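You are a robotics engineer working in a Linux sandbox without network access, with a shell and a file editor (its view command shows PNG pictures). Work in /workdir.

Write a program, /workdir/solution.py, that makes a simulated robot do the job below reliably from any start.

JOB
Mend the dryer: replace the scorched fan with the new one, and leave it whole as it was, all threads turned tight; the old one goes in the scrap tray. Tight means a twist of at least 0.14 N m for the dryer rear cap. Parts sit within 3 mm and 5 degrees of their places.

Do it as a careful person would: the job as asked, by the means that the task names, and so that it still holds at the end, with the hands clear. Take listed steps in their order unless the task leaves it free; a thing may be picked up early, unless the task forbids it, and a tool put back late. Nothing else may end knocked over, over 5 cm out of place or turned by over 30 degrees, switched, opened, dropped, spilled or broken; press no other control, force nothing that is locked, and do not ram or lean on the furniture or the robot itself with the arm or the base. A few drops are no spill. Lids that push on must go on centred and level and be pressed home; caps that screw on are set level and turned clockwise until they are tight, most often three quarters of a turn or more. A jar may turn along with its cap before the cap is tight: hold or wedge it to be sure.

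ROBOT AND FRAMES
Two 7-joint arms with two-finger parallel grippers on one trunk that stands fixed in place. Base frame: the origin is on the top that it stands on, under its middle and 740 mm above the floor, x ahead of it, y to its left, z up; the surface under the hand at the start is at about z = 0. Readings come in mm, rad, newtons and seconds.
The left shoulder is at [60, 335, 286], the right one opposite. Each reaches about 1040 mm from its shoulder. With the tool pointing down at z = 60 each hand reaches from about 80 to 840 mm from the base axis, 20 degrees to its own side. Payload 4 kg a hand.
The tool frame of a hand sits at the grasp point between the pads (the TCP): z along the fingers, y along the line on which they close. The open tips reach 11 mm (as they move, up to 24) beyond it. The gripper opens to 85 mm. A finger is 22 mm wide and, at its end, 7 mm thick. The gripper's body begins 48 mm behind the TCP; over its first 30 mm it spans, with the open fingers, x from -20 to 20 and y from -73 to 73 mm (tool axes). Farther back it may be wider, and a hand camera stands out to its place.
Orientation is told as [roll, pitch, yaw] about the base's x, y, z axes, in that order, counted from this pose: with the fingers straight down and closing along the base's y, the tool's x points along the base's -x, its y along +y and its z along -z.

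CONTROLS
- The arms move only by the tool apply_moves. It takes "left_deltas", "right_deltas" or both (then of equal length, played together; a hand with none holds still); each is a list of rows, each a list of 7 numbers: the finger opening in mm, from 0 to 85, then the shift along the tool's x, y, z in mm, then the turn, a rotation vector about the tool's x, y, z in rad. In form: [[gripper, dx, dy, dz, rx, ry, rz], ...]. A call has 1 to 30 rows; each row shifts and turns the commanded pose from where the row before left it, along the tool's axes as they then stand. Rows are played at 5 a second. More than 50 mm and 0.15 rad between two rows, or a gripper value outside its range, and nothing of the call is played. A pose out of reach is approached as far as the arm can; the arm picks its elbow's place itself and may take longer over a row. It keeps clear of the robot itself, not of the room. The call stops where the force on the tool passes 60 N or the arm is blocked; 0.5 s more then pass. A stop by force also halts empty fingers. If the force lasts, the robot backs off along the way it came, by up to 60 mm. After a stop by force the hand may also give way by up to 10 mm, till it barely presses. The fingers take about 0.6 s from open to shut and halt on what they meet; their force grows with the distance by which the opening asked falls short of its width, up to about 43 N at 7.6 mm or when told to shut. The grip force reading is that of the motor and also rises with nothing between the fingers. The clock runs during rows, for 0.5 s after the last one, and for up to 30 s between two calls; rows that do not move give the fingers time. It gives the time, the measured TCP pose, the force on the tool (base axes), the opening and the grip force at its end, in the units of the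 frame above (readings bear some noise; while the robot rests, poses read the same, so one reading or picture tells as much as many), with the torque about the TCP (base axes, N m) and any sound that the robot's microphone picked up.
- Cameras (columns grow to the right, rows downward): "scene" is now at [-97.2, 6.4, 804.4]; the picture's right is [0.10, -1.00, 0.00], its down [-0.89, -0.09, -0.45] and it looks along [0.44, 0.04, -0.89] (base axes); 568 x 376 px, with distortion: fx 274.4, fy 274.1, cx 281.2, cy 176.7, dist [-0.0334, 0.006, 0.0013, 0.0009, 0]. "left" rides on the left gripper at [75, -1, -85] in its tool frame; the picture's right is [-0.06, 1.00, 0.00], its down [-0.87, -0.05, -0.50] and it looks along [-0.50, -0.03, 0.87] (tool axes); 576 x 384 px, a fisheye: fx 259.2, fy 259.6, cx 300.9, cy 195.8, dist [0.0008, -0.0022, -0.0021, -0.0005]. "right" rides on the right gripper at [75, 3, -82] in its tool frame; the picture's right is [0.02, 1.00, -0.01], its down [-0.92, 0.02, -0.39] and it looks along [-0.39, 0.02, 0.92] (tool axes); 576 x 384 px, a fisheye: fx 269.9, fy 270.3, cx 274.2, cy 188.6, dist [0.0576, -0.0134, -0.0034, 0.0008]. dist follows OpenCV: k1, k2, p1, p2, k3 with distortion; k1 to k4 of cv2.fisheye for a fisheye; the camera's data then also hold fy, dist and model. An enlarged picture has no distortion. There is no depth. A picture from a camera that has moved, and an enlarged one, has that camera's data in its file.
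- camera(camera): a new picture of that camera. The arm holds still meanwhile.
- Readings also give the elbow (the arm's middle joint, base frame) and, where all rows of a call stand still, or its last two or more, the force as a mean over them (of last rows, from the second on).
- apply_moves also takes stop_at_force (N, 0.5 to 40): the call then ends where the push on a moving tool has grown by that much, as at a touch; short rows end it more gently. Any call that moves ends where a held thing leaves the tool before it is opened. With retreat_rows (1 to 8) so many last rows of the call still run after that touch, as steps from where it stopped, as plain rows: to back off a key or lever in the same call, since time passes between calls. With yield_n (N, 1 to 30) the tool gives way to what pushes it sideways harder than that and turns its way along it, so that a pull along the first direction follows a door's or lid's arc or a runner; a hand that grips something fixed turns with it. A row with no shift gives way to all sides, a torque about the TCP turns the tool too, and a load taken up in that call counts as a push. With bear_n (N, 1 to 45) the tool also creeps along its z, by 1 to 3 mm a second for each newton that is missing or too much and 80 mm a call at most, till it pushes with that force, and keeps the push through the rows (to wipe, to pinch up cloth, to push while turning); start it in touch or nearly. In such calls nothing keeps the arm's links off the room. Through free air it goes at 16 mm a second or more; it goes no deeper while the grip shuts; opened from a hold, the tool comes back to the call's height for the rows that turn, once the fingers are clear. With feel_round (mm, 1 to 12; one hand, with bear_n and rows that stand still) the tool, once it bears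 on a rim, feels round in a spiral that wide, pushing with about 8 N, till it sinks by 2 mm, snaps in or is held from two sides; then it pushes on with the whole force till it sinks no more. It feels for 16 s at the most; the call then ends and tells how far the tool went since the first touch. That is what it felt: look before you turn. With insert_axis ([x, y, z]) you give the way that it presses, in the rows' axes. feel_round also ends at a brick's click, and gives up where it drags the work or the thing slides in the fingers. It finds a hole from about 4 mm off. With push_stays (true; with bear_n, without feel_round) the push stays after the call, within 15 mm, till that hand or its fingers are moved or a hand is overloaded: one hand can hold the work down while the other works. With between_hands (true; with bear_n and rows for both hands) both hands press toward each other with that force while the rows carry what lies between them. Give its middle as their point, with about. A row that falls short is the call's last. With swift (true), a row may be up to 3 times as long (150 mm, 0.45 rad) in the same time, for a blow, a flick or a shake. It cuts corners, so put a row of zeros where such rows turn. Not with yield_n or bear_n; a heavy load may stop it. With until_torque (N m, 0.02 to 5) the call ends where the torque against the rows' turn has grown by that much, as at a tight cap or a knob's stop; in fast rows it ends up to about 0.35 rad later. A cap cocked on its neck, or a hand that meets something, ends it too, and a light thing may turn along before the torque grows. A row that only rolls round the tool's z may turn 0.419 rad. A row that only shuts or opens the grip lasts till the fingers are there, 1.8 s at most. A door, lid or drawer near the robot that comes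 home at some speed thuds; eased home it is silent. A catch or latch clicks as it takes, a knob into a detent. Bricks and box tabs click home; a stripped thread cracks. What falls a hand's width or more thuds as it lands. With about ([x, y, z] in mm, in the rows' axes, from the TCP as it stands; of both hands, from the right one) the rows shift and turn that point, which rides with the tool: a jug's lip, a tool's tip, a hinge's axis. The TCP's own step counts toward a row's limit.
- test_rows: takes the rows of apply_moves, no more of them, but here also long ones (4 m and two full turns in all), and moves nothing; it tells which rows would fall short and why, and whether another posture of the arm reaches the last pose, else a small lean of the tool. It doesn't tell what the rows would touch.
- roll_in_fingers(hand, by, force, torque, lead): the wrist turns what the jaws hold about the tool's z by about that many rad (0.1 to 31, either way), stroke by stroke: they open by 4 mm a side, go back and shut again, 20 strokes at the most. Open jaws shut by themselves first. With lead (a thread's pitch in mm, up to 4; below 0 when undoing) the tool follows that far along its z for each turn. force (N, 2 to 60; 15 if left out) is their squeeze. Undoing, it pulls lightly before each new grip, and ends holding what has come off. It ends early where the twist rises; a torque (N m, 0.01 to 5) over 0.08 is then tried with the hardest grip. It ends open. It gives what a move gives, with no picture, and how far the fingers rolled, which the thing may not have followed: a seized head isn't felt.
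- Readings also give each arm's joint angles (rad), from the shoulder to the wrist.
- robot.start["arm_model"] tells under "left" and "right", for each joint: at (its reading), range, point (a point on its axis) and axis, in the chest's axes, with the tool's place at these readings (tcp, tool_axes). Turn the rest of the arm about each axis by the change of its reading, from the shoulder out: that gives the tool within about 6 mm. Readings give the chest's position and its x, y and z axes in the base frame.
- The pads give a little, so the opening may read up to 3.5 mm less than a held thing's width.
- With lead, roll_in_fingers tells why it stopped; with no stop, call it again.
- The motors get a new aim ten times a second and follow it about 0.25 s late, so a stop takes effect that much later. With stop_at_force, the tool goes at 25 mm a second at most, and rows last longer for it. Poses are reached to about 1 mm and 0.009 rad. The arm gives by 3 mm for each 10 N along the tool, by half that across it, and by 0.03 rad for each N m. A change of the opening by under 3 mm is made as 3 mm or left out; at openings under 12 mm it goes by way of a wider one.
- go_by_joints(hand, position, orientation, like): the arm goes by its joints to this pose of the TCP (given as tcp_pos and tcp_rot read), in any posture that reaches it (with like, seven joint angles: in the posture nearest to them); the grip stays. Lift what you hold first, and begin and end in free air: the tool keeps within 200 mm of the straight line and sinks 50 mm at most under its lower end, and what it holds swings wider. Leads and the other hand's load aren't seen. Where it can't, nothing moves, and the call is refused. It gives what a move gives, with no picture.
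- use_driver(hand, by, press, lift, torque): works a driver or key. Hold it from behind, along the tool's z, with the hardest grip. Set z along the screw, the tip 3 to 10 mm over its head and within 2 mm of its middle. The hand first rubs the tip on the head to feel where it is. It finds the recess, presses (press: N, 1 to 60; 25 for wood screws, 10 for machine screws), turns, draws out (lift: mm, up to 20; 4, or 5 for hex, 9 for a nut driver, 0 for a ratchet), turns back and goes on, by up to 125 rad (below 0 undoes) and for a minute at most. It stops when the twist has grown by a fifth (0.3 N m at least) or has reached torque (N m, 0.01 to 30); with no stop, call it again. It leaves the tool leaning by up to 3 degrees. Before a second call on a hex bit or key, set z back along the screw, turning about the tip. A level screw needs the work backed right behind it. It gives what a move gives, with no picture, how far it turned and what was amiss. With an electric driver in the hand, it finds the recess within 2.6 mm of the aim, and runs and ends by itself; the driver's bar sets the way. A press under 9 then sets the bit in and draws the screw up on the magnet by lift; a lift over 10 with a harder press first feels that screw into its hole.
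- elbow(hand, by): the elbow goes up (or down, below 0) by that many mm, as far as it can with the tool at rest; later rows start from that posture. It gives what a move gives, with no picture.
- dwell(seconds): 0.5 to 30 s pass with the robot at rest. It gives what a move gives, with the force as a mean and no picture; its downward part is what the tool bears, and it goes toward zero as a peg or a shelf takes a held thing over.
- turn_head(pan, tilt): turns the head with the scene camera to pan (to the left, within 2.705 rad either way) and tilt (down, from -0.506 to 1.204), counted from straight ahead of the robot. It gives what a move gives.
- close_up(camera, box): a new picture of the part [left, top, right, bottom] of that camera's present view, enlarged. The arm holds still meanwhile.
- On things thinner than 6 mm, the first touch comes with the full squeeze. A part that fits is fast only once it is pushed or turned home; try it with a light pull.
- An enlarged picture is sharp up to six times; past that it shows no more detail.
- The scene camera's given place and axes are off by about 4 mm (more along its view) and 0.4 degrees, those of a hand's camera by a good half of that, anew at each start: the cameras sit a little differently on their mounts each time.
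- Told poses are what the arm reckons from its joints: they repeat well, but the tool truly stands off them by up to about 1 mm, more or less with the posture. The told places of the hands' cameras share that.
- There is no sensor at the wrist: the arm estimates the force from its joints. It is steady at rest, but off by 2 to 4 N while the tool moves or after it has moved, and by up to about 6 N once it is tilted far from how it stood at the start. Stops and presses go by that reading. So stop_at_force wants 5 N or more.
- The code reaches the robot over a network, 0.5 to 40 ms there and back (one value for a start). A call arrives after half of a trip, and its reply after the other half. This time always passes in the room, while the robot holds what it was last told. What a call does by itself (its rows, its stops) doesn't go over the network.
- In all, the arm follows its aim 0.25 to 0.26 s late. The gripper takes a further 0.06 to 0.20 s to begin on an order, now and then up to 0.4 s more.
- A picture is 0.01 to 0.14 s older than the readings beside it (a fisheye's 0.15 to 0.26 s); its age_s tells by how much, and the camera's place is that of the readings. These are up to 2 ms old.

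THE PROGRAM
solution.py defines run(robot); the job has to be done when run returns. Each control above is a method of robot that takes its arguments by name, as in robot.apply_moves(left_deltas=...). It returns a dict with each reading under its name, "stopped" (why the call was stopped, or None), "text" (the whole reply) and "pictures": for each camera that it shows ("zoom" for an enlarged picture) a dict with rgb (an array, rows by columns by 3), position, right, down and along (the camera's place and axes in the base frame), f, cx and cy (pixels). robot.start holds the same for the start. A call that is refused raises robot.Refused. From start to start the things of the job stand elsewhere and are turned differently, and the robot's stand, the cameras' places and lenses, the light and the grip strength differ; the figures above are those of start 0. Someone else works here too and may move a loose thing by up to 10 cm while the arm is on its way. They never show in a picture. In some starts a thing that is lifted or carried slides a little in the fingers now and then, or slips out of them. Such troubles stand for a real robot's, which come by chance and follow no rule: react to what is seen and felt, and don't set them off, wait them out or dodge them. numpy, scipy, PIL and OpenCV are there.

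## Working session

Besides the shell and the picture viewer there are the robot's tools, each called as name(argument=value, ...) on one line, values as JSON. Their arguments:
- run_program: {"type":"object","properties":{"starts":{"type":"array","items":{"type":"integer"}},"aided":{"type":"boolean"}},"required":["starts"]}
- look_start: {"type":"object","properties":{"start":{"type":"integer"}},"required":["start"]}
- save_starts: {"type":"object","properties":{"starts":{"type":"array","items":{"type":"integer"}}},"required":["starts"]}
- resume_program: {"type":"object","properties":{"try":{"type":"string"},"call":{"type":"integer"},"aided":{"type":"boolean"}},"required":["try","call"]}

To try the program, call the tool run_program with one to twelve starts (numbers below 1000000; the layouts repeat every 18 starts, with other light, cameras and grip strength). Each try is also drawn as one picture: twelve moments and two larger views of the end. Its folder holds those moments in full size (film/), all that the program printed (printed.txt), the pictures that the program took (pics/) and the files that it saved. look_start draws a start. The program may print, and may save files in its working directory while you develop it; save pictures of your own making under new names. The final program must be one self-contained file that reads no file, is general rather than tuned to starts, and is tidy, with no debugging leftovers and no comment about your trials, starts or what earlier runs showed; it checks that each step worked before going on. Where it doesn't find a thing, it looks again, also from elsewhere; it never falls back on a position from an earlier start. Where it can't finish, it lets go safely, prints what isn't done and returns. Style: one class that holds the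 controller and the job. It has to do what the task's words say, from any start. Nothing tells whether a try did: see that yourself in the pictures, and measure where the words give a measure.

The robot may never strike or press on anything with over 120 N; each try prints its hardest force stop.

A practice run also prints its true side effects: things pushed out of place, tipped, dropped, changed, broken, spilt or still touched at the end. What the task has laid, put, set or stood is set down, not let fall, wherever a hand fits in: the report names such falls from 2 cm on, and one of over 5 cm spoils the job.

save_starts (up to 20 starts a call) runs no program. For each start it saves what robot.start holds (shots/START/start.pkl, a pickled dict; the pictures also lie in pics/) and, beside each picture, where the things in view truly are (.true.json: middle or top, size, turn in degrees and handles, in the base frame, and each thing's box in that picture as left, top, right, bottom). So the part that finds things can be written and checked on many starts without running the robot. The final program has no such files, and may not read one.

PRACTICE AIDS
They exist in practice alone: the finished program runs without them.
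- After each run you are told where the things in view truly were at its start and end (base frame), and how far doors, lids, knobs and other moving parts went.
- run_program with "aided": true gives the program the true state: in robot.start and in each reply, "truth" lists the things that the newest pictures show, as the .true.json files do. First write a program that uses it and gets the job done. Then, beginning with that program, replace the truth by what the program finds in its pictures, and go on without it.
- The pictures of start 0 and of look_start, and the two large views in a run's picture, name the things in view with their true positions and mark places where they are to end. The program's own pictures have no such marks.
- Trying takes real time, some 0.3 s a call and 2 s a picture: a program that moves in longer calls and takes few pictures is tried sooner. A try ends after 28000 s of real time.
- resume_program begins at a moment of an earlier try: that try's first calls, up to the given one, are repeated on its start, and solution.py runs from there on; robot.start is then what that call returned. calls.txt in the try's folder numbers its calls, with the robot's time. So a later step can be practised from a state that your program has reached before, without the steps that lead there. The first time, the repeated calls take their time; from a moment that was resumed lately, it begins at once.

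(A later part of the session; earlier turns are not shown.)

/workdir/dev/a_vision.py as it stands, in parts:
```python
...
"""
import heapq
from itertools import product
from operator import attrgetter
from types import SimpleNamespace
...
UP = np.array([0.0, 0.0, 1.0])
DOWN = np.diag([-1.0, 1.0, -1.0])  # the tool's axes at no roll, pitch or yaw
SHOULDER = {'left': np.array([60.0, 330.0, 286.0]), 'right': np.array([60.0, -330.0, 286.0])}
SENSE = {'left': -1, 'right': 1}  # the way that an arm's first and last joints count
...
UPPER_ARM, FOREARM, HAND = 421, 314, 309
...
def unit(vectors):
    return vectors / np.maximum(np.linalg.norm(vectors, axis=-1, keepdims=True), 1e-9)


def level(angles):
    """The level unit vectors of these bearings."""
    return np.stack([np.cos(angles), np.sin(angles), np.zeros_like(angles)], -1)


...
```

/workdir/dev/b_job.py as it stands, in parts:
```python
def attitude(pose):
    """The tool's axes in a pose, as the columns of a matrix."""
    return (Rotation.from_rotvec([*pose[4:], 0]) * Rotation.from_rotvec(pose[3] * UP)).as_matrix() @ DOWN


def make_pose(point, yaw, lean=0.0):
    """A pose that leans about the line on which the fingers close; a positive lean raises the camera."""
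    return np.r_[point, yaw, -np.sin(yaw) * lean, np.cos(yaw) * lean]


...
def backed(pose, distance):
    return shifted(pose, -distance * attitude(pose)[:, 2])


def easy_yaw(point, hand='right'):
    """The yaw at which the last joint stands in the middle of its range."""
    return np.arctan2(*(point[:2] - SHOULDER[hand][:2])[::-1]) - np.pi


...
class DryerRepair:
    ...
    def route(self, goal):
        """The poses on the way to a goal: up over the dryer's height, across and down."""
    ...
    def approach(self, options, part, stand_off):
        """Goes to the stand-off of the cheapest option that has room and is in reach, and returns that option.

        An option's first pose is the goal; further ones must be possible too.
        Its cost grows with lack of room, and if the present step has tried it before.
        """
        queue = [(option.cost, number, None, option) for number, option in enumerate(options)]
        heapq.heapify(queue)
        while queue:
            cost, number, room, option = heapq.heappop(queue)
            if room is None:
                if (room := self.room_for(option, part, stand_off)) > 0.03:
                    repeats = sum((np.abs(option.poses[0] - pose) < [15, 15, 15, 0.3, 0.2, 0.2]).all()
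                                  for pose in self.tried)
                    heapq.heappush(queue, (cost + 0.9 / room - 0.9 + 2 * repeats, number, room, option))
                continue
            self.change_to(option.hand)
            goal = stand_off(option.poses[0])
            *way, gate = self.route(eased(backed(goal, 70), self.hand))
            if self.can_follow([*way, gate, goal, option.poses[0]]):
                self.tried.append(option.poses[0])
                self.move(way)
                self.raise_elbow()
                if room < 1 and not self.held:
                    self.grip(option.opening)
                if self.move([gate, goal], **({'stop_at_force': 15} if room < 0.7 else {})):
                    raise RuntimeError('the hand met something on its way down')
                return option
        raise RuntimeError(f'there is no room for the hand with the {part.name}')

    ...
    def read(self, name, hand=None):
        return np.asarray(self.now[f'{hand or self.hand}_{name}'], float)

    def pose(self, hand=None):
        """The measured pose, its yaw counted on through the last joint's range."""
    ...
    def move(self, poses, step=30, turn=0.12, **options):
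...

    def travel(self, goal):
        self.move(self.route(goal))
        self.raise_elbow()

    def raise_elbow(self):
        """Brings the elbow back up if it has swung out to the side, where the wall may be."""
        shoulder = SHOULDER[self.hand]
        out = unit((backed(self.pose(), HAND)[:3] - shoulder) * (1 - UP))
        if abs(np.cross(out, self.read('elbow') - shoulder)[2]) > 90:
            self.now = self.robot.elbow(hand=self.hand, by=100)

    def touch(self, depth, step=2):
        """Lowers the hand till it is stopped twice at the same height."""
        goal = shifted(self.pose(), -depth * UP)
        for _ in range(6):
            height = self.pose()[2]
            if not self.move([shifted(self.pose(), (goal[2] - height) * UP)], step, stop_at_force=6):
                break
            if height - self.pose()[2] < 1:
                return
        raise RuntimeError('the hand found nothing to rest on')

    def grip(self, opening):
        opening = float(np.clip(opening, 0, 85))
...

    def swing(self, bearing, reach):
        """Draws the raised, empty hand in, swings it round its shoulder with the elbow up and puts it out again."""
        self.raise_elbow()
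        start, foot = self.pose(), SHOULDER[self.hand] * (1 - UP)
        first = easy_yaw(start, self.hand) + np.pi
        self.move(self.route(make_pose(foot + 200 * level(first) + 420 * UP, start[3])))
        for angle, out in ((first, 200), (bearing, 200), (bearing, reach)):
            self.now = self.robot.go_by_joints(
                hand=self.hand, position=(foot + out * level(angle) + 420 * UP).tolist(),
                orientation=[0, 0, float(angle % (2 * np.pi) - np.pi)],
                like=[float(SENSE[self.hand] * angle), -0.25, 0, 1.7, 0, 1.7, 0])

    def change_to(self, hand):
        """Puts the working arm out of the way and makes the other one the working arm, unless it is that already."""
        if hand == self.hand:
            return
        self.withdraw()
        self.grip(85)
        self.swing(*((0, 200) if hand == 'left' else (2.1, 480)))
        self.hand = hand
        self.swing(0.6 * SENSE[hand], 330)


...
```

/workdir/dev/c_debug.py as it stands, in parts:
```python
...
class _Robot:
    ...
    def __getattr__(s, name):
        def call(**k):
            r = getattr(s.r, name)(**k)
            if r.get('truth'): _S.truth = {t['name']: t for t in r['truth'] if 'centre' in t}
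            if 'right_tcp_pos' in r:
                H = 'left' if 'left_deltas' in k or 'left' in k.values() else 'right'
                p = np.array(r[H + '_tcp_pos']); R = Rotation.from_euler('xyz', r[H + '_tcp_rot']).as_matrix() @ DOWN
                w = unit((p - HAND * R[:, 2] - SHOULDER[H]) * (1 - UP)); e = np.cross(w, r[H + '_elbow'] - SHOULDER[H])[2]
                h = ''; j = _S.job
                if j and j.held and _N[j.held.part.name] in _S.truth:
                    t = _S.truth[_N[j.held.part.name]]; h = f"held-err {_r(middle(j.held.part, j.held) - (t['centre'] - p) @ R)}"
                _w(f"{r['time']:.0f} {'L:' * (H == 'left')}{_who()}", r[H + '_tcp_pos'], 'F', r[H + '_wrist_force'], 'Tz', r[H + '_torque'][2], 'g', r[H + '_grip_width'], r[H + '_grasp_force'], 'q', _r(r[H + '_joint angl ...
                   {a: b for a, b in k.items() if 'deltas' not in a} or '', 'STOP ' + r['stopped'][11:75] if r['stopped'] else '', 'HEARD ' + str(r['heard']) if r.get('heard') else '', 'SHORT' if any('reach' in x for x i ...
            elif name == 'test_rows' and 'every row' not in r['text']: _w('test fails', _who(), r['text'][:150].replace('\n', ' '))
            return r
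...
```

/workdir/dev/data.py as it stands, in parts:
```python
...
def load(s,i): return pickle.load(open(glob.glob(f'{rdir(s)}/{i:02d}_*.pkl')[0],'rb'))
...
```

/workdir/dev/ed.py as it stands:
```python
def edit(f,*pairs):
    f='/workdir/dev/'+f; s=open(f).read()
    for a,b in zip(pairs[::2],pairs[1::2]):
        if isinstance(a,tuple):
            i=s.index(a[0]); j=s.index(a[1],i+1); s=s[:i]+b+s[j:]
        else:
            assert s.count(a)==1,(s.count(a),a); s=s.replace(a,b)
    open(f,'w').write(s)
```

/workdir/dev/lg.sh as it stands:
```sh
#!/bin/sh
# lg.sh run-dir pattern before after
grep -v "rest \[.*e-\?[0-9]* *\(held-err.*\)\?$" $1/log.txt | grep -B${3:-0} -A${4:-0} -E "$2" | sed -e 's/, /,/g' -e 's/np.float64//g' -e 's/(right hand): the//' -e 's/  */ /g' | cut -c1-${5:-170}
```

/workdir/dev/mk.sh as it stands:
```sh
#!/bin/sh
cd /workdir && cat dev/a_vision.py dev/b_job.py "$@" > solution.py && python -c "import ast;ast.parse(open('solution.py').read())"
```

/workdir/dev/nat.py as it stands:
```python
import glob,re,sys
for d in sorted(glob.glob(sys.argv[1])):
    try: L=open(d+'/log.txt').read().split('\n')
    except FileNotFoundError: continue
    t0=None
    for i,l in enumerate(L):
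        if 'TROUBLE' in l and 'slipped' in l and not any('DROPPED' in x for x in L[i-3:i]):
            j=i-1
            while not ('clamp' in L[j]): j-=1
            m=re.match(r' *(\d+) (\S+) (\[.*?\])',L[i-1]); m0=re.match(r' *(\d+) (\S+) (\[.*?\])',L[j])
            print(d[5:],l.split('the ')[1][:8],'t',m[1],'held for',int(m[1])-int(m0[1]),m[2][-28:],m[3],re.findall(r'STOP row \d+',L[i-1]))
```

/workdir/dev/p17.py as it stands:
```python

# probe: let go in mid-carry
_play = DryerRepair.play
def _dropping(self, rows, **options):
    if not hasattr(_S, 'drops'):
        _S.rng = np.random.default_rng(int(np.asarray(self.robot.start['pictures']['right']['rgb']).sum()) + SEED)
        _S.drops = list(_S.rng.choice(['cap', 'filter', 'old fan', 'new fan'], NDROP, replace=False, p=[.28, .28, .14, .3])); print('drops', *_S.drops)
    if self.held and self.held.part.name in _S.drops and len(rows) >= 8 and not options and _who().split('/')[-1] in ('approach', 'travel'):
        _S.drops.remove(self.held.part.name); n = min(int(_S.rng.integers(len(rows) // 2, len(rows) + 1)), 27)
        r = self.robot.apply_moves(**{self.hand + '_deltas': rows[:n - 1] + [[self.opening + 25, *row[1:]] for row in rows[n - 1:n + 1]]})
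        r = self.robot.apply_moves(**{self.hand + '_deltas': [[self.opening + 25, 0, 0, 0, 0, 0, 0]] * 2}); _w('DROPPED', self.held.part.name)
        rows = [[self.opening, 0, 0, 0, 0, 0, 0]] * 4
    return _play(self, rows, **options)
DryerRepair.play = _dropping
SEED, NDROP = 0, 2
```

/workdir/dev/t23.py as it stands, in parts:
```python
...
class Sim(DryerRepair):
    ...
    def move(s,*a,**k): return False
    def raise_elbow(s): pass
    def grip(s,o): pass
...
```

```bash
cd /workdir && cat > dev/t32.py <<'EOF'
import re,sys,glob,numpy as np
def rows(f):
    for l in open(f):
        m=re.match(r' *(\d+) (\S*) (\[.*?\]) F .* q (\[.*?\]) e(-?\d+)',l)
        if m and 'L:' not in m[2]: yield int(m[1]),m[2],eval(m[3]),eval(m[4]),int(m[5])
if len(sys.argv)>2:
    last=None
    for t,w,p,q,e in rows(sys.argv[1]+'/log.txt'):
        if int(sys.argv[2])<=t<=int(sys.argv[3]) and (last is None or abs(q[2]-last[2])>.15 or 'elbow' in w): print(t,w[-24:],np.round(p).astype(int),q,e); last=q
else:
    for f in sorted(glob.glob(sys.argv[1]+'/log.txt')):
        R=[r for r in rows(f) if r[0]>40]; Q=np.array([r[3] for r in R]); E=np.array([r[4] for r in R])
        print(f[5:-8],'q1',Q[:,0].min(),Q[:,0].max(),'q3',Q[:,2].min(),Q[:,2].max(),'e',E.min(),E.max(),'elbow calls',sum('elbow' in r[1] for r in R))
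EOF
python dev/t32.py 'runs/04[05]*'; python dev/t32.py runs/045_start62 30 575; echo; python dev/t32.py runs/045_start63 690 745
```

```text
040_start102 q1 -0.0 1.7 q3 -0.7 0.6 e -108 67 elbow calls 0
040_start107 q1 0.7 1.7 q3 -0.6 0.7 e -93 75 elbow calls 0
040_start15 q1 0.5 2.1 q3 -1.0 0.6 e -131 143 elbow calls 1
045_start116 q1 0.1 1.7 q3 -0.5 0.8 e -80 107 elbow calls 0
045_start60 q1 0.2 2.5 q3 -1.1 0.9 e -159 122 elbow calls 3
045_start61 q1 0.0 1.7 q3 -0.6 0.8 e -95 106 elbow calls 0
045_start62 q1 0.6 3.1 q3 -0.7 2.4 e -277 75 elbow calls 17
045_start63 q1 0.0 2.2 q3 -1.4 0.8 e -214 99 elbow calls 4
045_start64 q1 0.8 1.8 q3 -0.5 0.6 e -81 84 elbow calls 0
045_start65 q1 -0.5 1.5 q3 -0.8 1.1 e -133 108 elbow calls 2
045_start66 q1 0.0 1.7 q3 -0.3 0.5 e -48 62 elbow calls 0
30 et_ready/change_to/swing [ 196 -183  420] [0.8, -0.3, -0.0, 1.7, -0.0, 1.7, 0.0] -2
39 get_ready/survey [220 -80 380] [0.8, -0.0, -0.2, 1.7, -0.0, 1.5, 2.2] -2
52 get_ready/survey [280 150 380] [1.2, 0.5, 0.1, 0.9, -0.1, 1.7, 0.5] 3
69 get_ready/measure_dryer [206 140 315] [1.2, 0.5, -0.2, 1.2, 0.1, 1.4, 1.5] -23
75 get_ready/measure_dryer [206 140 231] [1.4, 0.5, 0.2, 1.5, -0.1, 1.2, 0.1] 23
80 get_ready/measure_dryer [206 141 230] [1.6, 0.5, 0.6, 1.5, -0.3, 1.2, -1.3] 75
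88 ady/measure_dryer/settle [206 140 242] [1.4, 0.5, 0.2, 1.4, -0.1, 1.2, 0.1] 23
109 ay_aside/take_off/travel [206 140 225] [1.6, 0.5, 0.6, 1.5, -0.3, 1.2, -1.2] 71
118 take_off/unscrew/roll [206 140 191] [1.2, 0.5, -0.2, 1.5, 0.1, 1.1, 1.4] -31
124 unscrew/regrip_cap/roll [205 141 191] [1.6, 0.6, 0.6, 1.5, -0.3, 1.1, -1.2] 73
130 take_off/unscrew/roll [206 140 192] [1.2, 0.5, -0.2, 1.5, 0.1, 1.1, 1.4] -30
137 unscrew/regrip_cap/roll [206 140 192] [1.6, 0.6, 0.6, 1.5, -0.3, 1.1, -1.2] 72
144 take_off/unscrew/roll [206 140 193] [1.2, 0.5, -0.2, 1.5, 0.1, 1.1, 1.4] -30
151 unscrew/regrip_cap/roll [206 140 193] [1.6, 0.6, 0.6, 1.5, -0.3, 1.1, -1.2] 74
159 take_off/unscrew/roll [206 140 195] [1.1, 0.5, -0.2, 1.5, 0.1, 1.1, 1.4] -32
166 unscrew/regrip_cap/roll [206 140 194] [1.6, 0.6, 0.6, 1.5, -0.3, 1.1, -1.2] 73
173 take_off/unscrew/roll [206 140 196] [1.1, 0.5, -0.2, 1.5, 0.1, 1.1, 1.4] -33
180 unscrew/regrip_cap/roll [206 141 196] [1.6, 0.6, 0.6, 1.5, -0.3, 1.1, -1.2] 73
187 take_off/unscrew/roll [206 140 198] [1.2, 0.5, -0.2, 1.5, 0.1, 1.1, 1.4] -29
194 unscrew/regrip_cap/roll [206 140 197] [1.6, 0.6, 0.6, 1.5, -0.3, 1.1, -1.2] 71
200 take_off/unscrew/roll [206 141 198] [1.2, 0.5, -0.2, 1.5, 0.1, 1.1, 1.4] -29
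210 park/set_down/approach [ 368 -161  281] [0.7, 0.1, 0.2, 1.8, -0.0, 1.2, 0.6] 5
229 f/look_into_dryer/travel [206 141 246] [1.3, 0.5, 0.0, 1.4, -0.0, 1.2, 0.0] -2
247 park/set_down/approach [352 -30 280] [1.0, 0.3, 0.2, 1.6, -0.1, 1.3, 0.1] 14
264 f/look_into_dryer/travel [204 139 244] [1.3, 0.5, 0.0, 1.4, -0.0, 1.2, 0.0] -5
289 scrap/set_down/approach [ 173 -157  280] [0.9, 0.1, 0.4, 2.0, -0.3, 1.5, -0.4] 10
297 scrap/set_down/touch [ 138 -158   44] [0.8, 0.6, 0.2, 2.4, -0.7, 0.7, 0.1] 39
305 scrap/set_down/withdraw [ 182 -156  280] [0.9, 0.1, 0.4, 2.0, -0.3, 1.5, -0.4] 11
309 ate_tray/lookouts/travel [ 124 -157  280] [1.2, -0.3, 0.0, 2.2, 0.0, 1.2, 0.0] -8
343 pick/approach [221 309 280] [1.2, 0.9, 0.2, 0.6, -0.5, 1.6, -1.0] 8
402 f/look_into_dryer/travel [206 140 245] [1.2, 0.5, -0.1, 1.4, 0.0, 1.2, 0.8] -16
405 locate/lookouts/travel [206 140 280] [1.3, 0.5, 0.1, 1.4, -0.1, 1.3, 0.0] 9
476 locate/lookouts/travel [341 -40 380] [1.0, 0.2, 0.3, 1.4, -0.1, 1.5, 0.1] 13
503 locate/lookouts/travel [ 60 -40 382] [1.5, -0.1, -0.0, 1.7, -0.0, 1.5, 0.0] -5
511 pick/approach [-152 -136  381] [1.8, 0.0, -0.7, 1.6, 0.2, 1.6, -2.3] -14
516 pick/approach [-140 -131   88] [2.1, 0.5, -0.5, 2.2, 0.6, 0.7, -2.8] -77
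521 fetch/pick/close_on [-132 -130   35] [2.4, 0.6, -0.2, 2.3, 0.6, 0.4, -2.8] -35
526 mount/fetch/pick [-153 -136  157] [2.2, 0.3, -0.4, 2.1, 0.3, 0.9, -2.5] -39
534 park/set_down/approach [ 360 -107  280] [2.5, -0.3, 1.7, 1.9, 0.3, 1.1, 0.1] -99
536 park/set_down/approach [ 445 -101  280] [2.7, -0.5, 1.9, 1.7, 0.5, 1.2, 0.2] -148
537 own/approach/raise_elbow [ 445 -101  280] [2.9, -0.3, 2.3, 1.7, 0.2, 1.1, 0.5] -77
553 park/set_down/withdraw [ 444 -105  281] [2.7, -0.5, 1.8, 1.7, 0.5, 1.2, 0.2] -148
557 kouts/travel/raise_elbow [450 -88 280] [3.1, -0.5, 2.2, 1.5, 0.4, 1.3, 0.9] -108
563 ick/approach/raise_elbow [451 -88 280] [3.0, -0.5, 2.1, 1.5, 0.5, 1.4, 0.6] -121

692 park/set_down/touch [280 246  33] [0.9, 1.1, -0.5, 1.1, 0.3, 1.0, -1.6] -91
704 locate/lookouts/travel [285 244 270] [1.0, 0.9, -0.8, 0.8, 0.6, 1.6, -0.3] -84
735 park/set_down/approach [325 190 270] [0.1, 1.0, -1.4, 1.4, 0.3, 1.0, 0.4] -211
745 own/approach/raise_elbow [325 204 270] [0.5, 0.8, -0.6, 1.2, -0.3, 1.2, 1.6] -93
```

```bash
cd /workdir && cat > dev/t33.py <<'EOF'
import pickle,numpy as np
from scipy.spatial.transform import Rotation as R
from scipy.optimize import least_squares
M=pickle.load(open('shots/0/start.pkl','rb'))['arm_model']
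def fk(q,h='right'):
    m=M[h]; P=np.array(m['point']+[m['tcp']],float); A=np.array(m['axis']+m['tool_axes'],float)
    for i in range(7):
        r=R.from_rotvec(A[i]*(q[i]-m['at'][i])); P[i+1:]=r.apply(P[i+1:]-P[i])+P[i]; A[i+1:]=r.apply(A[i+1:])
    return P[-1]+[0,0,286],A[-3:],P[5]
for q in ([2.5,-0.3,1.7,1.9,0.3,1.1,0.1],[2.7,-0.5,1.9,1.7,0.5,1.2,0.2],[3.1,-0.8,1.6,1.5,0.8,1.6,-0.1],[0.1,1.0,-1.4,1.4,0.3,1.0,0.4],[1.0,0.9,-0.8,0.8,0.6,1.6,-0.3],[1.8,0.6,0.9,1.5,-0.4,1.2,-1.2],[2.2,-.1,1.2,1.9,0.1,1.2,0]):
    q=np.array(q); p,A,w=fk(q); like=np.array([np.arctan2(w[1]+330,w[0]-60),.2,0,1.5,0,1.5,q[6]])
    s=least_squares(lambda x:np.r_[fk(x)[0]-p,300*(fk(x)[1]-A).ravel(),x-like],like).x
    T=np.array([fk(x)[0] for x in np.linspace(q,s,21)])-p
    print(q,s.round(1),T.min(0).round(),T.max(0).round())
EOF
python dev/t33.py
```

```text
[ 2.5 -0.3  1.7  1.9  0.3  1.1  0.1] [ 0.5  0.1 -0.   1.9 -0.1  1.1  0.5] [-1. -6.  0.] [ 2.  0. 54.]
[ 2.7 -0.5  1.9  1.7  0.5  1.2  0.2] [ 0.4  0.3 -0.1  1.7 -0.   1.1  0.7] [-17. -22.   0.] [  3.   3. 139.]
[ 3.1 -0.8  1.6  1.5  0.8  1.6 -0.1] [ 0.7  0.4 -0.1  1.5  0.1  1.3  0.6] [-53. -69.   0.] [ 10.   3. 211.]
[ 0.1  1.  -1.4  1.4  0.3  1.   0.4] [ 0.5  0.6 -0.4  1.4 -0.7  1.1  1.1] [-31. -13. -41.] [0. 0. 0.]
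[ 1.   0.9 -0.8  0.8  0.6  1.6 -0.3] [ 1.2  0.8 -0.   0.8  0.   1.5 -0. ] [ -6.  -5. -12.] [0. 0. 0.]
[ 1.8  0.6  0.9  1.5 -0.4  1.2 -1.2] [ 1.3  0.5  0.1  1.5  0.   1.1 -1.6] [  0.  -8. -13.] [0. 0. 0.]
[ 2.2 -0.1  1.2  1.9  0.1  1.2  0. ] [ 0.9 -0.  -0.   1.9 -0.   1.2  0.1] [ 0. -1.  0.] [1. 0. 8.]
```

```bash
cd /workdir && cat > /tmp/e.py <<'EOF'
from ed import edit
edit('b_job.py', ("    def travel(self, goal):", "    def touch(self"), '''    def travel(self, goal):
        self.fly(self.route(goal)[:-1])
        self.move([goal])

    def fly(self, way):
        """Follows a way through free air. The elbow strays towards the wall and the shoulder winds up if let be."""
        shoulder = SHOULDER[self.hand]
        for first in range(0, len(way), 3):
            self.move(way[first:first + 3])
            out = unit((backed(self.pose(), HAND)[:3] - shoulder) * (1 - UP))
            if abs(np.cross(out, self.read('elbow') - shoulder)[2]) > 90 or abs(self.read('joint angles')[2]) > 0.9:
                with suppress(self.robot.Refused):
                    self.go_by_joints(self.pose())

    def go_by_joints(self, pose):
        """Goes to a pose in the posture that has the elbow straight up."""
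        bearing, roll = easy_yaw(backed(pose, HAND), self.hand) + np.pi, pose[3] - easy_yaw(pose, self.hand)
        posture = np.array([SENSE[self.hand] * bearing, 0.2, 0, 1.5, 0, 1.5, SENSE[self.hand] * roll])
        self.now = self.robot.go_by_joints(
            hand=self.hand, position=pose[:3].tolist(), like=posture.tolist(),
            orientation=Rotation.from_matrix(attitude(pose) @ DOWN).as_euler('xyz').tolist())

''', '''                self.move(way)
                self.raise_elbow()
''', '''                self.fly(way)
''', ("    def swing(self, bearing, reach):", "    def change_to("), '''    def swing(self, bearing, reach):
        """Draws the raised, empty hand in, swings it round its shoulder and puts it out again."""
        pivot, first = SHOULDER[self.hand] + 135 * UP, easy_yaw(self.pose(), self.hand) + np.pi
        self.travel(make_pose(pivot + 200 * level(first), first - np.pi))
        for out in (200, reach):
            self.go_by_joints(make_pose(pivot + out * level(bearing), bearing - np.pi))

''')
edit('a_vision.py', "import heapq\n", "import heapq\nfrom contextlib import suppress\n")
EOF
PYTHONPATH=dev python /tmp/e.py; grep -n "raise_elbow" dev/b_job.py; sed -i 's/def raise_elbow(s): pass/def fly(s,w): pass/' dev/t23.py; sed -i "s/'elbow' in/'joints' in/g" dev/t32.py; sed -i "s/if 'deltas' not in a}/if 'deltas' not in a and name != 'go_by_joints'}/" dev/c_debug.py; sed -i "s/in ('approach', 'travel'):/in ('approach', 'travel', 'fly'):/" dev/p17.py; dev/mk.sh dev/c_debug.py dev/p17.py
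```

```text
(no output)
```

run_program(starts=[62,63,103,67,68,69,70,71], aided=true)

```text
start 62: the program ran to its end; ended at 1280 s after 989 calls; force stops 0; side effects: none; picture: runs/046_start62/film.png
truly, at the start (base frame, mm): new fan middle [176.0, 302.0, 8.0], turned -58.0 degrees; dryer rear cap middle [206.0, 140.0, 182.0], turned -96.0 degrees; scrap tray top [123.0, -158.0, 2.0], turned -95.0 degrees; dryer repair leaflet middle [458.0, 303.0, 141.0], turned -103.0 degrees
truly, at the end (base frame, mm): new fan middle [206.0, 140.0, 183.0], turned -134.0 degrees; dryer rear cap middle [206.0, 140.0, 182.0], turned -76.0 degrees; scorched fan middle [125.0, -158.0, 12.0], turned -164.0 degrees; scrap tray top [123.0, -158.0, 2.0], turned -95.0 degrees; scrap tray middle [123.0, -158.0, 11.0], turned -95.0 degrees; comb nozzle box middle [420.0, -307.0, 24.0], turned -123.0 degrees
drops cap new fan
Trying to take off the cap: the cap slipped out of the fingers.
Trying to press on the new fan: the new fan slipped out of the fingers.
Trying to press on the new fan: the new fan slipped out of the fingers.
Trying to put back the filter: the filter is no longer there.
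Trying to screw the cap on tight: the cap has slid in the fingers.
The dryer is mended.

start 63: the program ran to its end; ended at 1283 s after 1010 calls; force stops 0; side effects: mend cap on the floor; picture: runs/046_start63/film.png
truly, at the start (base frame, mm): new fan middle [358.0, 101.0, 9.0], turned 80.0 degrees; dryer rear cap middle [269.0, 27.0, 172.0], turned -123.0 degrees; scrap tray top [34.0, -183.0, 3.0], turned -124.0 degrees; dryer repair leaflet middle [550.0, 69.0, 130.0], turned -125.0 degrees; comb nozzle box middle [288.0, -460.0, 53.0], turned -137.0 degrees
truly, at the end (base frame, mm): dryer filter middle [269.0, 27.0, 174.0], turned -125.0 degrees; new fan middle [269.0, 27.0, 173.0], turned 87.0 degrees; dryer rear cap middle [-269.0, 630.0, -711.0], turned -99.0 degrees; scorched fan middle [44.0, -185.0, 13.0], turned -6.0 degrees; scrap tray top [34.0, -183.0, 3.0], turned -124.0 degrees
drops cap new fan
Trying to take off the cap: the cap slipped out of the fingers.
Trying to press on the new fan: the new fan slipped out of the fingers.
Trying to screw the cap on tight: there is no room for the hand with the cap.
Trying to screw the cap on tight: there is no room for the hand with the cap.
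Trying to screw the cap on tight: there is no room for the hand with the cap.
Trying to screw the cap on tight: there is no room for the hand with the cap.
Trying to screw the cap on tight: there is no room for the hand with the cap.
Trying to screw the cap on tight: there is no room for the hand with the cap.
Trying to screw the cap on tight: there is no room for the hand with the cap.
Trying to screw the cap on tight: there is no room for the hand with the cap.
Trying to screw the cap on tight: there is no room for the hand with the cap.
Not done: screw the cap on tight; make sure that the scorched fan is still in the tray.

start 103: the program ran to its end; ended at 1659 s after 1178 calls; force stops 0; side effects: none; picture: runs/046_start103/film.png
truly, at the start (base frame, mm): new fan middle [218.0, 108.0, 3.0], turned 32.0 degrees; dryer rear cap middle [312.0, 146.0, 164.0], turned 46.0 degrees; scrap tray top [222.0, -160.0, -3.0], turned -107.0 degrees; dryer repair leaflet middle [462.0, 441.0, 136.0], turned -82.0 degrees
truly, at the end (base frame, mm): new fan middle [312.0, 146.0, 164.0], turned -126.0 degrees; dryer rear cap middle [312.0, 146.0, 164.0], turned 55.0 degrees; scorched fan middle [221.0, -161.0, 7.0], turned -108.0 degrees; scrap tray top [222.0, -160.0, -3.0], turned -107.0 degrees; scrap tray middle [222.0, -160.0, 6.0], turned -107.0 degrees
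drops cap new fan
Trying to take off the cap: the cap slipped out of the fingers.
Trying to press on the new fan: the new fan slipped out of the fingers.
Trying to press on the new fan: the fingers met something on their way to the new fan.
Trying to put back the filter: the filter has slid in the fingers.
Trying to put back the filter: the filter slipped out of the fingers.
Trying to put back the filter: the filter has slid in the fingers.
Trying to put back the filter: the filter slipped out of the fingers.
Trying to screw the cap on tight: stopped in row 12 (left hand): the arm was blocked (forearm on something outside); the commanded pose is now the measured one.
Trying to screw the cap on tight: stopped in row 10 (left hand): the arm was blocked (forearm on something outside); the commanded pose is now the measured one.
Trying to screw the cap on tight: the cap has slid in the fingers.
The dryer is mended.

start 67: the program ran to its end; ended at 1245 s after 907 calls; force stops 0; side effects: none; picture: runs/046_start67/film.png
truly, at the start (base frame, mm): new fan middle [217.0, 108.0, 3.0], turned 32.0 degrees; dryer rear cap middle [312.0, 147.0, 164.0], turned 46.0 degrees; scrap tray top [222.0, -160.0, -3.0], turned -107.0 degrees; dryer repair leaflet middle [462.0, 441.0, 136.0], turned -82.0 degrees; comb nozzle box middle [636.0, -295.0, 45.0], turned -115.0 degrees; scrap tray middle [222.0, -160.0, 6.0], turned -107.0 degrees; diffuser nozzle box middle [573.0, -439.0, 68.0], turned -81.0 degrees
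truly, at the end (base frame, mm): new fan middle [312.0, 147.0, 164.0], turned 54.0 degrees; dryer rear cap middle [312.0, 147.0, 164.0], turned -129.0 degrees; scorched fan middle [224.0, -158.0, 7.0], turned -108.0 degrees; scrap tray top [222.0, -160.0, -3.0], turned -107.0 degrees; scrap tray middle [222.0, -160.0, 6.0], turned -107.0 degrees
drops filter cap
Trying to take off the cap: the cap slipped out of the fingers.
Trying to take off the filter: the filter slipped out of the fingers.
Trying to press on the new fan: the new fan slipped out of the fingers.
Trying to put back the filter: the filter slipped out of the fingers.
Trying to put back the filter: the filter has slid in the fingers.
Trying to screw the cap on tight: the cap has slid in the fingers.
The dryer is mended.

start 68: the program ran to its end; ended at 923 s after 649 calls; force stops 0; side effects: none; picture: runs/046_start68/film.png
truly, at the start (base frame, mm): new fan middle [357.0, 135.0, 7.0], turned -119.0 degrees; dryer rear cap middle [259.0, 26.0, 181.0], turned -129.0 degrees; scrap tray top [30.0, -180.0, 0.0], turned -117.0 degrees; dryer repair leaflet middle [618.0, 111.0, 131.0], turned -125.0 degrees
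truly, at the end (base frame, mm): new fan middle [259.0, 26.0, 181.0], turned -115.0 degrees; dryer rear cap middle [259.0, 26.0, 181.0], turned -21.0 degrees; scorched fan middle [19.0, -206.0, 11.0], turned -117.0 degrees; scrap tray top [30.0, -180.0, 0.0], turned -117.0 degrees; scrap tray middle [30.0, -180.0, 10.0], turned -117.0 degrees; comb nozzle box middle [221.0, -459.0, 49.0], turned -92.0 degrees
drops cap new fan
Trying to take off the cap: the cap slipped out of the fingers.
Trying to press on the new fan: the new fan slipped out of the fingers.
The dryer is mended.

start 69: the program ran to its end; ended at 840 s after 612 calls; force stops 0; side effects: none; picture: runs/046_start69/film.png
truly, at the start (base frame, mm): new fan middle [252.0, 133.0, 7.0], turned -63.0 degrees; dryer rear cap middle [205.0, 9.0, 166.0], turned 163.0 degrees; scrap tray top [6.0, -192.0, 1.0], turned -113.0 degrees; dryer repair leaflet middle [505.0, 93.0, 120.0], turned -119.0 degrees
truly, at the end (base frame, mm): new fan middle [205.0, 9.0, 165.0], turned -34.0 degrees; dryer rear cap middle [205.0, 9.0, 165.0], turned 96.0 degrees; scorched fan middle [-1.0, -213.0, 11.0], turned -45.0 degrees; scrap tray top [6.0, -192.0, 1.0], turned -113.0 degrees; scrap tray middle [6.0, -192.0, 11.0], turned -113.0 degrees
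drops new fan cap
Trying to take off the cap: the cap slipped out of the fingers.
Trying to press on the new fan: the new fan slipped out of the fingers.
The dryer is mended.

start 70: the program ran to its end; ended at 1308 s after 1317 calls; force stops 0; side effects: mend fan old on the floor; mend fan old was dropped, not set down; picture: runs/046_start70/film.png
truly, at the start (base frame, mm): new fan middle [414.0, 125.0, 6.0], turned 126.0 degrees; dryer rear cap middle [311.0, 73.0, 164.0], turned 41.0 degrees; scrap tray top [90.0, -103.0, 0.0], turned -145.0 degrees; dryer repair leaflet middle [620.0, 52.0, 123.0], turned -134.0 degrees
truly, at the end (base frame, mm): 
drops new fan old fan
Trying to put the scorched fan in the tray: the old fan slipped out of the fingers.
Trying to put the scorched fan in the tray: the old fan is nowhere to be seen.
Trying to put the scorched fan in the tray: the old fan is nowhere to be seen.
Trying to put the scorched fan in the tray: the old fan is nowhere to be seen.
Trying to put the scorched fan in the tray: the old fan is nowhere to be seen.
Trying to put the scorched fan in the tray: the old fan is nowhere to be seen.
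Trying to put the scorched fan in the tray: the old fan is nowhere to be seen.
Trying to put the scorched fan in the tray: the old fan is nowhere to be seen.
Trying to put the scorched fan in the tray: the old fan is nowhere to be seen.
Not done: put the scorched fan in the tray; press on the new fan; put back the filter; screw the cap on tight; make sure that the scorched fan is still in the tray.

start 71: the program ran to its end; ended at 1485 s after 1306 calls; force stops 0; side effects: none; picture: runs/046_start71/film.png
truly, at the start (base frame, mm): new fan middle [271.0, 199.0, 7.0], turned 27.0 degrees; dryer rear cap middle [191.0, 93.0, 159.0], turned -77.0 degrees; scrap tray top [191.0, -235.0, 2.0], turned -88.0 degrees; comb nozzle box middle [542.0, -280.0, 33.0], turned -146.0 degrees; scrap tray middle [191.0, -235.0, 12.0], turned -88.0 degrees
truly, at the end (base frame, mm): new fan middle [191.0, 93.0, 160.0], turned -166.0 degrees; dryer rear cap middle [191.0, 93.0, 159.0], turned 19.0 degrees; scorched fan middle [202.0, -214.0, 11.0], turned 59.0 degrees; scrap tray top [191.0, -235.0, 2.0], turned -88.0 degrees; scrap tray middle [191.0, -235.0, 12.0], turned -88.0 degrees
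drops new fan old fan
Trying to put the scorched fan in the tray: the old fan slipped out of the fingers.
Trying to press on the new fan: the new fan is no longer there.
Trying to press on the new fan: the new fan slipped out of the fingers.
Trying to press on the new fan: the fingers missed the new fan.
Trying to press on the new fan: the new fan slipped out of the fingers.
The dryer is mended.
```

```bash
cd /workdir && python dev/nat.py 'runs/04[56]*'; echo; python dev/nat.py 'runs/0[23]*' ; python dev/t32.py 'runs/046*';  dev/lg.sh runs/046_start103 "TROUBLE stopped" 5 2 215; dev/lg.sh runs/046_start63 "DROPPED cap|SEE [0-9]* cap" 0 0 200 | head -20;
```

```text
045_start63 new fan  t 747 held for 25 park/set_down/approach [316.4, 213.6, 102.4] ['STOP row 9']
046_start103 filter s t 953 held for 25 park/set_down/approach [490.9, -120.4, 74.1] ['STOP row 16']
046_start103 filter s t 1044 held for 3 mount/fetch/pick [491.2, -118.7, 118.8] ['STOP row 9']
046_start62 new fan  t 630 held for 10 set_down/approach/fly [268.3, 279.6, 379.3] ['STOP row 17']
046_start67 new fan  t 481 held for 7 set_down/approach/fly [172.7, 121.8, 264.3] ['STOP row 6']
046_start67 filter s t 848 held for 3 mount/fetch/pick [450.2, -211.8, 72.4] ['STOP row 7']
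046_start71 new fan  t 1130 held for 13 set_down/approach/fly [166.1, 47.4, 380.2] ['STOP row 8']

025_start7 filter s t 201 held for 9 park/set_down/approach [374.3, -70.6, 259.9] ['STOP row 13']
026_start16 filter s t 582 held for 9 fetch/park/set_down/touch [193.6, 169.6, 49.2] ['STOP row 7']
027_start9 filter s t 309 held for 109 park/set_down/approach [197.4, 167.2, 269.3] ['STOP row 9']
028_start21 old fan  t 213 held for 3 hold/slide/zoom/rest [346.0, 173.3, 206.1] ['STOP row 1']
028_start25 new fan  t 305 held for 3 mount/fetch/pick [138.9, 196.3, 152.9] ['STOP row 11']
028_start28 new fan  t 535 held for 4 mount/fetch/pick [102.4, 107.1, 147.1] ['STOP row 11']
028_start29 old fan  t 441 held for 4 scrap/take_off/shift [284.1, 234.4, 235.7] ['STOP row 3']
030_start30 new fan  t 354 held for 12 L:park/set_down/approach [348.3, -153.7, 135.4] ['STOP row 7']
031_start31 filter s t 510 held for 8 park/set_down/approach [490.0, -22.9, 261.3] ['STOP row 13']
032_start39 old fan  t 283 held for 3 scrap/pick [339.3, -404.5, 84.1] ['STOP row 6']
032_start45 filter s t 515 held for 4 mount/fetch/pick [384.8, -229.4, 149.1] ['STOP row 11']
033_start47 old fan  t 240 held for 22 park/set_down/approach [296.4, 177.6, 276.8] ['STOP row 8']
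046_start103 q1 -0.7 1.6 q3 -0.7 0.9 e -148 113 elbow calls 6
046_start62 q1 0.5 1.6 q3 -0.6 0.6 e -98 94 elbow calls 1
046_start63 q1 -0.5 2.5 q3 -0.9 0.6 e -214 187 elbow calls 10
046_start67 q1 -0.5 1.5 q3 -0.9 0.8 e -179 123 elbow calls 2
046_start68 q1 -0.0 1.8 q3 -0.8 0.8 e -114 111 elbow calls 9
046_start69 q1 0.7 2.4 q3 -1.0 0.6 e -116 130 elbow calls 6
046_start70 q1 -0.1 1.7 q3 -0.9 0.7 e -238 188 elbow calls 15
046_start71 q1 -0.5 2.7 q3 -1.1 0.9 e -158 106 elbow calls 13
 1284 L:set_down/approach/fly [452.2,-18.5,259.2] F [0.6,-1.1,-0.3] Tz 0.09 g 57.6 44.1 q [-0.2,0.8,-0.9,1.5,-0.3,1.1,1.4] e142 held-err [-3.1,0.2,2.6]
 1286 L:park/set_down/approach/fly/go_by_joints [452.0,-18.6,259.1] F [1.9,-0.5,-0.5] Tz -0.13 g 57.6 43.5 q [-0.1,0.7,-0.6,1.5,-0.5,1.1,1.6] e103 held-err [-3.1,0.4,2.8]
 1287 L:set_down/approach/fly [527.5,3.3,260.6] F [3.2,-1.0,-1.3] Tz -0.3 g 57.6 44.2 q [-0.2,0.9,-0.7,1.3,-0.5,1.2,1.9] e123 held-err [-2.7,0.2,2.8]
 1288 L:park/set_down/approach/fly/go_by_joints [527.1,3.0,260.5] F [2.8,-0.1,-0.9] Tz -0.18 g 57.6 43.7 q [-0.2,0.9,-0.6,1.3,-0.6,1.2,1.9] e107 held-err [-3.1,0.8,2.4]
 1298 L:park/set_down/approach [521.2,-46.0,83.8] F [0.7,0.0,-0.3] Tz 0.12 g 57.6 43.6 q [-0.1,1.2,-0.6,1.4,-0.6,0.9,2.2] e130 {'stop_at_force': 15} STOP row 12 (left hand): the arm was blocked (forearm on something
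 TROUBLE stopped in row 12 (left hand): the arm was blocked (forearm on something outside); the commanded pose is now the measured one
 1302 L:withdraw [532.5,-10.8,257.3] F [1.1,0.0,0.1] Tz 0.05 g 57.6 44.2 q [-0.2,0.9,-0.6,1.3,-0.6,1.2,1.9] e110 held-err [-3.0,0.1,3.1]
 > mount cap
--
 > approach cap
 test fails fetch/park/set_down/approach/can_follow left hand would fall short: row 8,9,10 (row 8: the arm would meet the other arm; short by 5.0 mm and 0.175 rad; another posture of the arm reaches t
 1306 L:set_down/approach/fly [475.4,-56.1,260.2] F [0.8,-0.9,-0.3] Tz 0.07 g 57.6 42.9 q [-0.1,0.9,-0.7,1.3,-0.6,1.2,1.9] e116 held-err [-3.0,0.2,3.0]
 1307 L:park/set_down/approach/fly/go_by_joints [474.9,-55.8,260.0] F [1.7,-0.5,-0.8] Tz -0.02 g 57.6 44.0 q [-0.0,0.9,-0.6,1.3,-0.7,1.2,2.0] e100 held-err [-3.2,0.8,3.1]
 1310 L:park/set_down/approach [479.0,-69.3,102.3] F [1.5,0.0,-0.3] Tz -0.07 g 57.6 44.2 q [0.0,1.1,-0.5,1.4,-0.7,1.0,2.2] e113 STOP row 10 (left hand): the arm was blocked (forearm on something ou held-err [-3.3,0.
 TROUBLE stopped in row 10 (left hand): the arm was blocked (forearm on something outside); the commanded pose is now the measured one
 1313 L:withdraw [496.7,-43.9,269.2] F [1.9,0.2,-0.3] Tz -0.11 g 57.6 43.6 q [-0.0,0.9,-0.6,1.3,-0.6,1.3,2.0] e94 held-err [-3.3,-0.1,2.9]
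 > mount cap
 SEE 19 cap True 1.02 share 0.93 colour True [268.3,26.8,194.6] [0.0,0.0,1.0] foot 151.3 ERR [-0.7,-0.2,1.0] tilt 0/0
--
 DROPPED cap
--
 SEE 23 cap False 0.00 share 0.00 colour True [317.9,21.3,34.3] [0.0,0.0,1.0] foot -9.0 ERR [591.9,-575.7,723.7] tilt 0/90
 SEE 24 cap False 0.37 share 0.37 colour True [521.8,161.1,25.5] [0.58,0.81,0.0] foot -4.1 ERR [778.1,-486.5,736.5] tilt 90/90
 SEE 25 cap False 0.39 share 0.35 colour True [326.5,63.5,25.2] [0.54,0.84,0.0] foot -4.4 ERR [583.7,-584.7,736.2] tilt 90/90
 SEE 26 cap False 0.47 share 0.35 colour True [441.5,22.9,38.4] [0.0,0.0,1.0] foot -4.9 ERR [710.5,-607.1,727.7] tilt 0/90
 SEE 27 cap False 0.17 share 0.17 colour True [92.4,263.9,25.2] [0.01,-1.0,0.0] foot -4.4 ERR [361.2,-344.5,736.2] tilt 90/90
--
 SEE 29 cap False 0.20 share 0.19 colour True [227.6,113.2,25.6] [0.55,0.84,0.0] foot -4.0 ERR [484.8,-534.9,736.6] tilt 90/90
 SEE 30 cap False 0.37 share 0.37 colour True [532.5,161.5,25.4] [0.59,0.81,0.0] foot -4.3 ERR [788.7,-486.0,736.4] tilt 90/90
 SEE 31 cap False 0.50 share 0.37 colour True [447.3,18.0,25.9] [-0.83,0.56,0.0] foot -3.7 ERR [734.3,-624.1,736.9] tilt 90/90
 SEE 32 cap False 0.38 share 0.35 colour True [326.7,62.7,25.1] [0.54,0.84,0.0] foot -4.5 ERR [584.0,-585.4,736.1] tilt 90/90
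 SEE 33 cap True 0.65 share 0.57 colour True [241.9,83.1,21.3] [-0.83,0.53,-0.18] foot -7.8 ERR [528.9,-558.3,736.2] tilt 100/90
--
 SEE 35 cap False 0.22 share 0.18 colour True [216.9,110.7,25.3] [-0.83,0.56,0.0] foot -4.3 ERR [503.8,-531.5,736.3] tilt 90/90
 SEE 36 cap False 0.45 share 0.40 colour True [247.3,81.2,26.0] [-0.84,0.54,0.0] foot -3.6 ERR [534.5,-560.6,737.0] tilt 90/90
 SEE 37 cap False 0.39 share 0.33 colour True [438.2,20.8,39.0] [0.0,0.0,1.0] foot -4.3 ERR [707.2,-609.2,728.3] tilt 0/90
 SEE 38 cap False 0.40 share 0.34 colour True [274.0,-46.2,25.4] [-0.88,0.47,0.0] foot -4.2 ERR [562.2,-686.3,736.4] tilt 90/90
```

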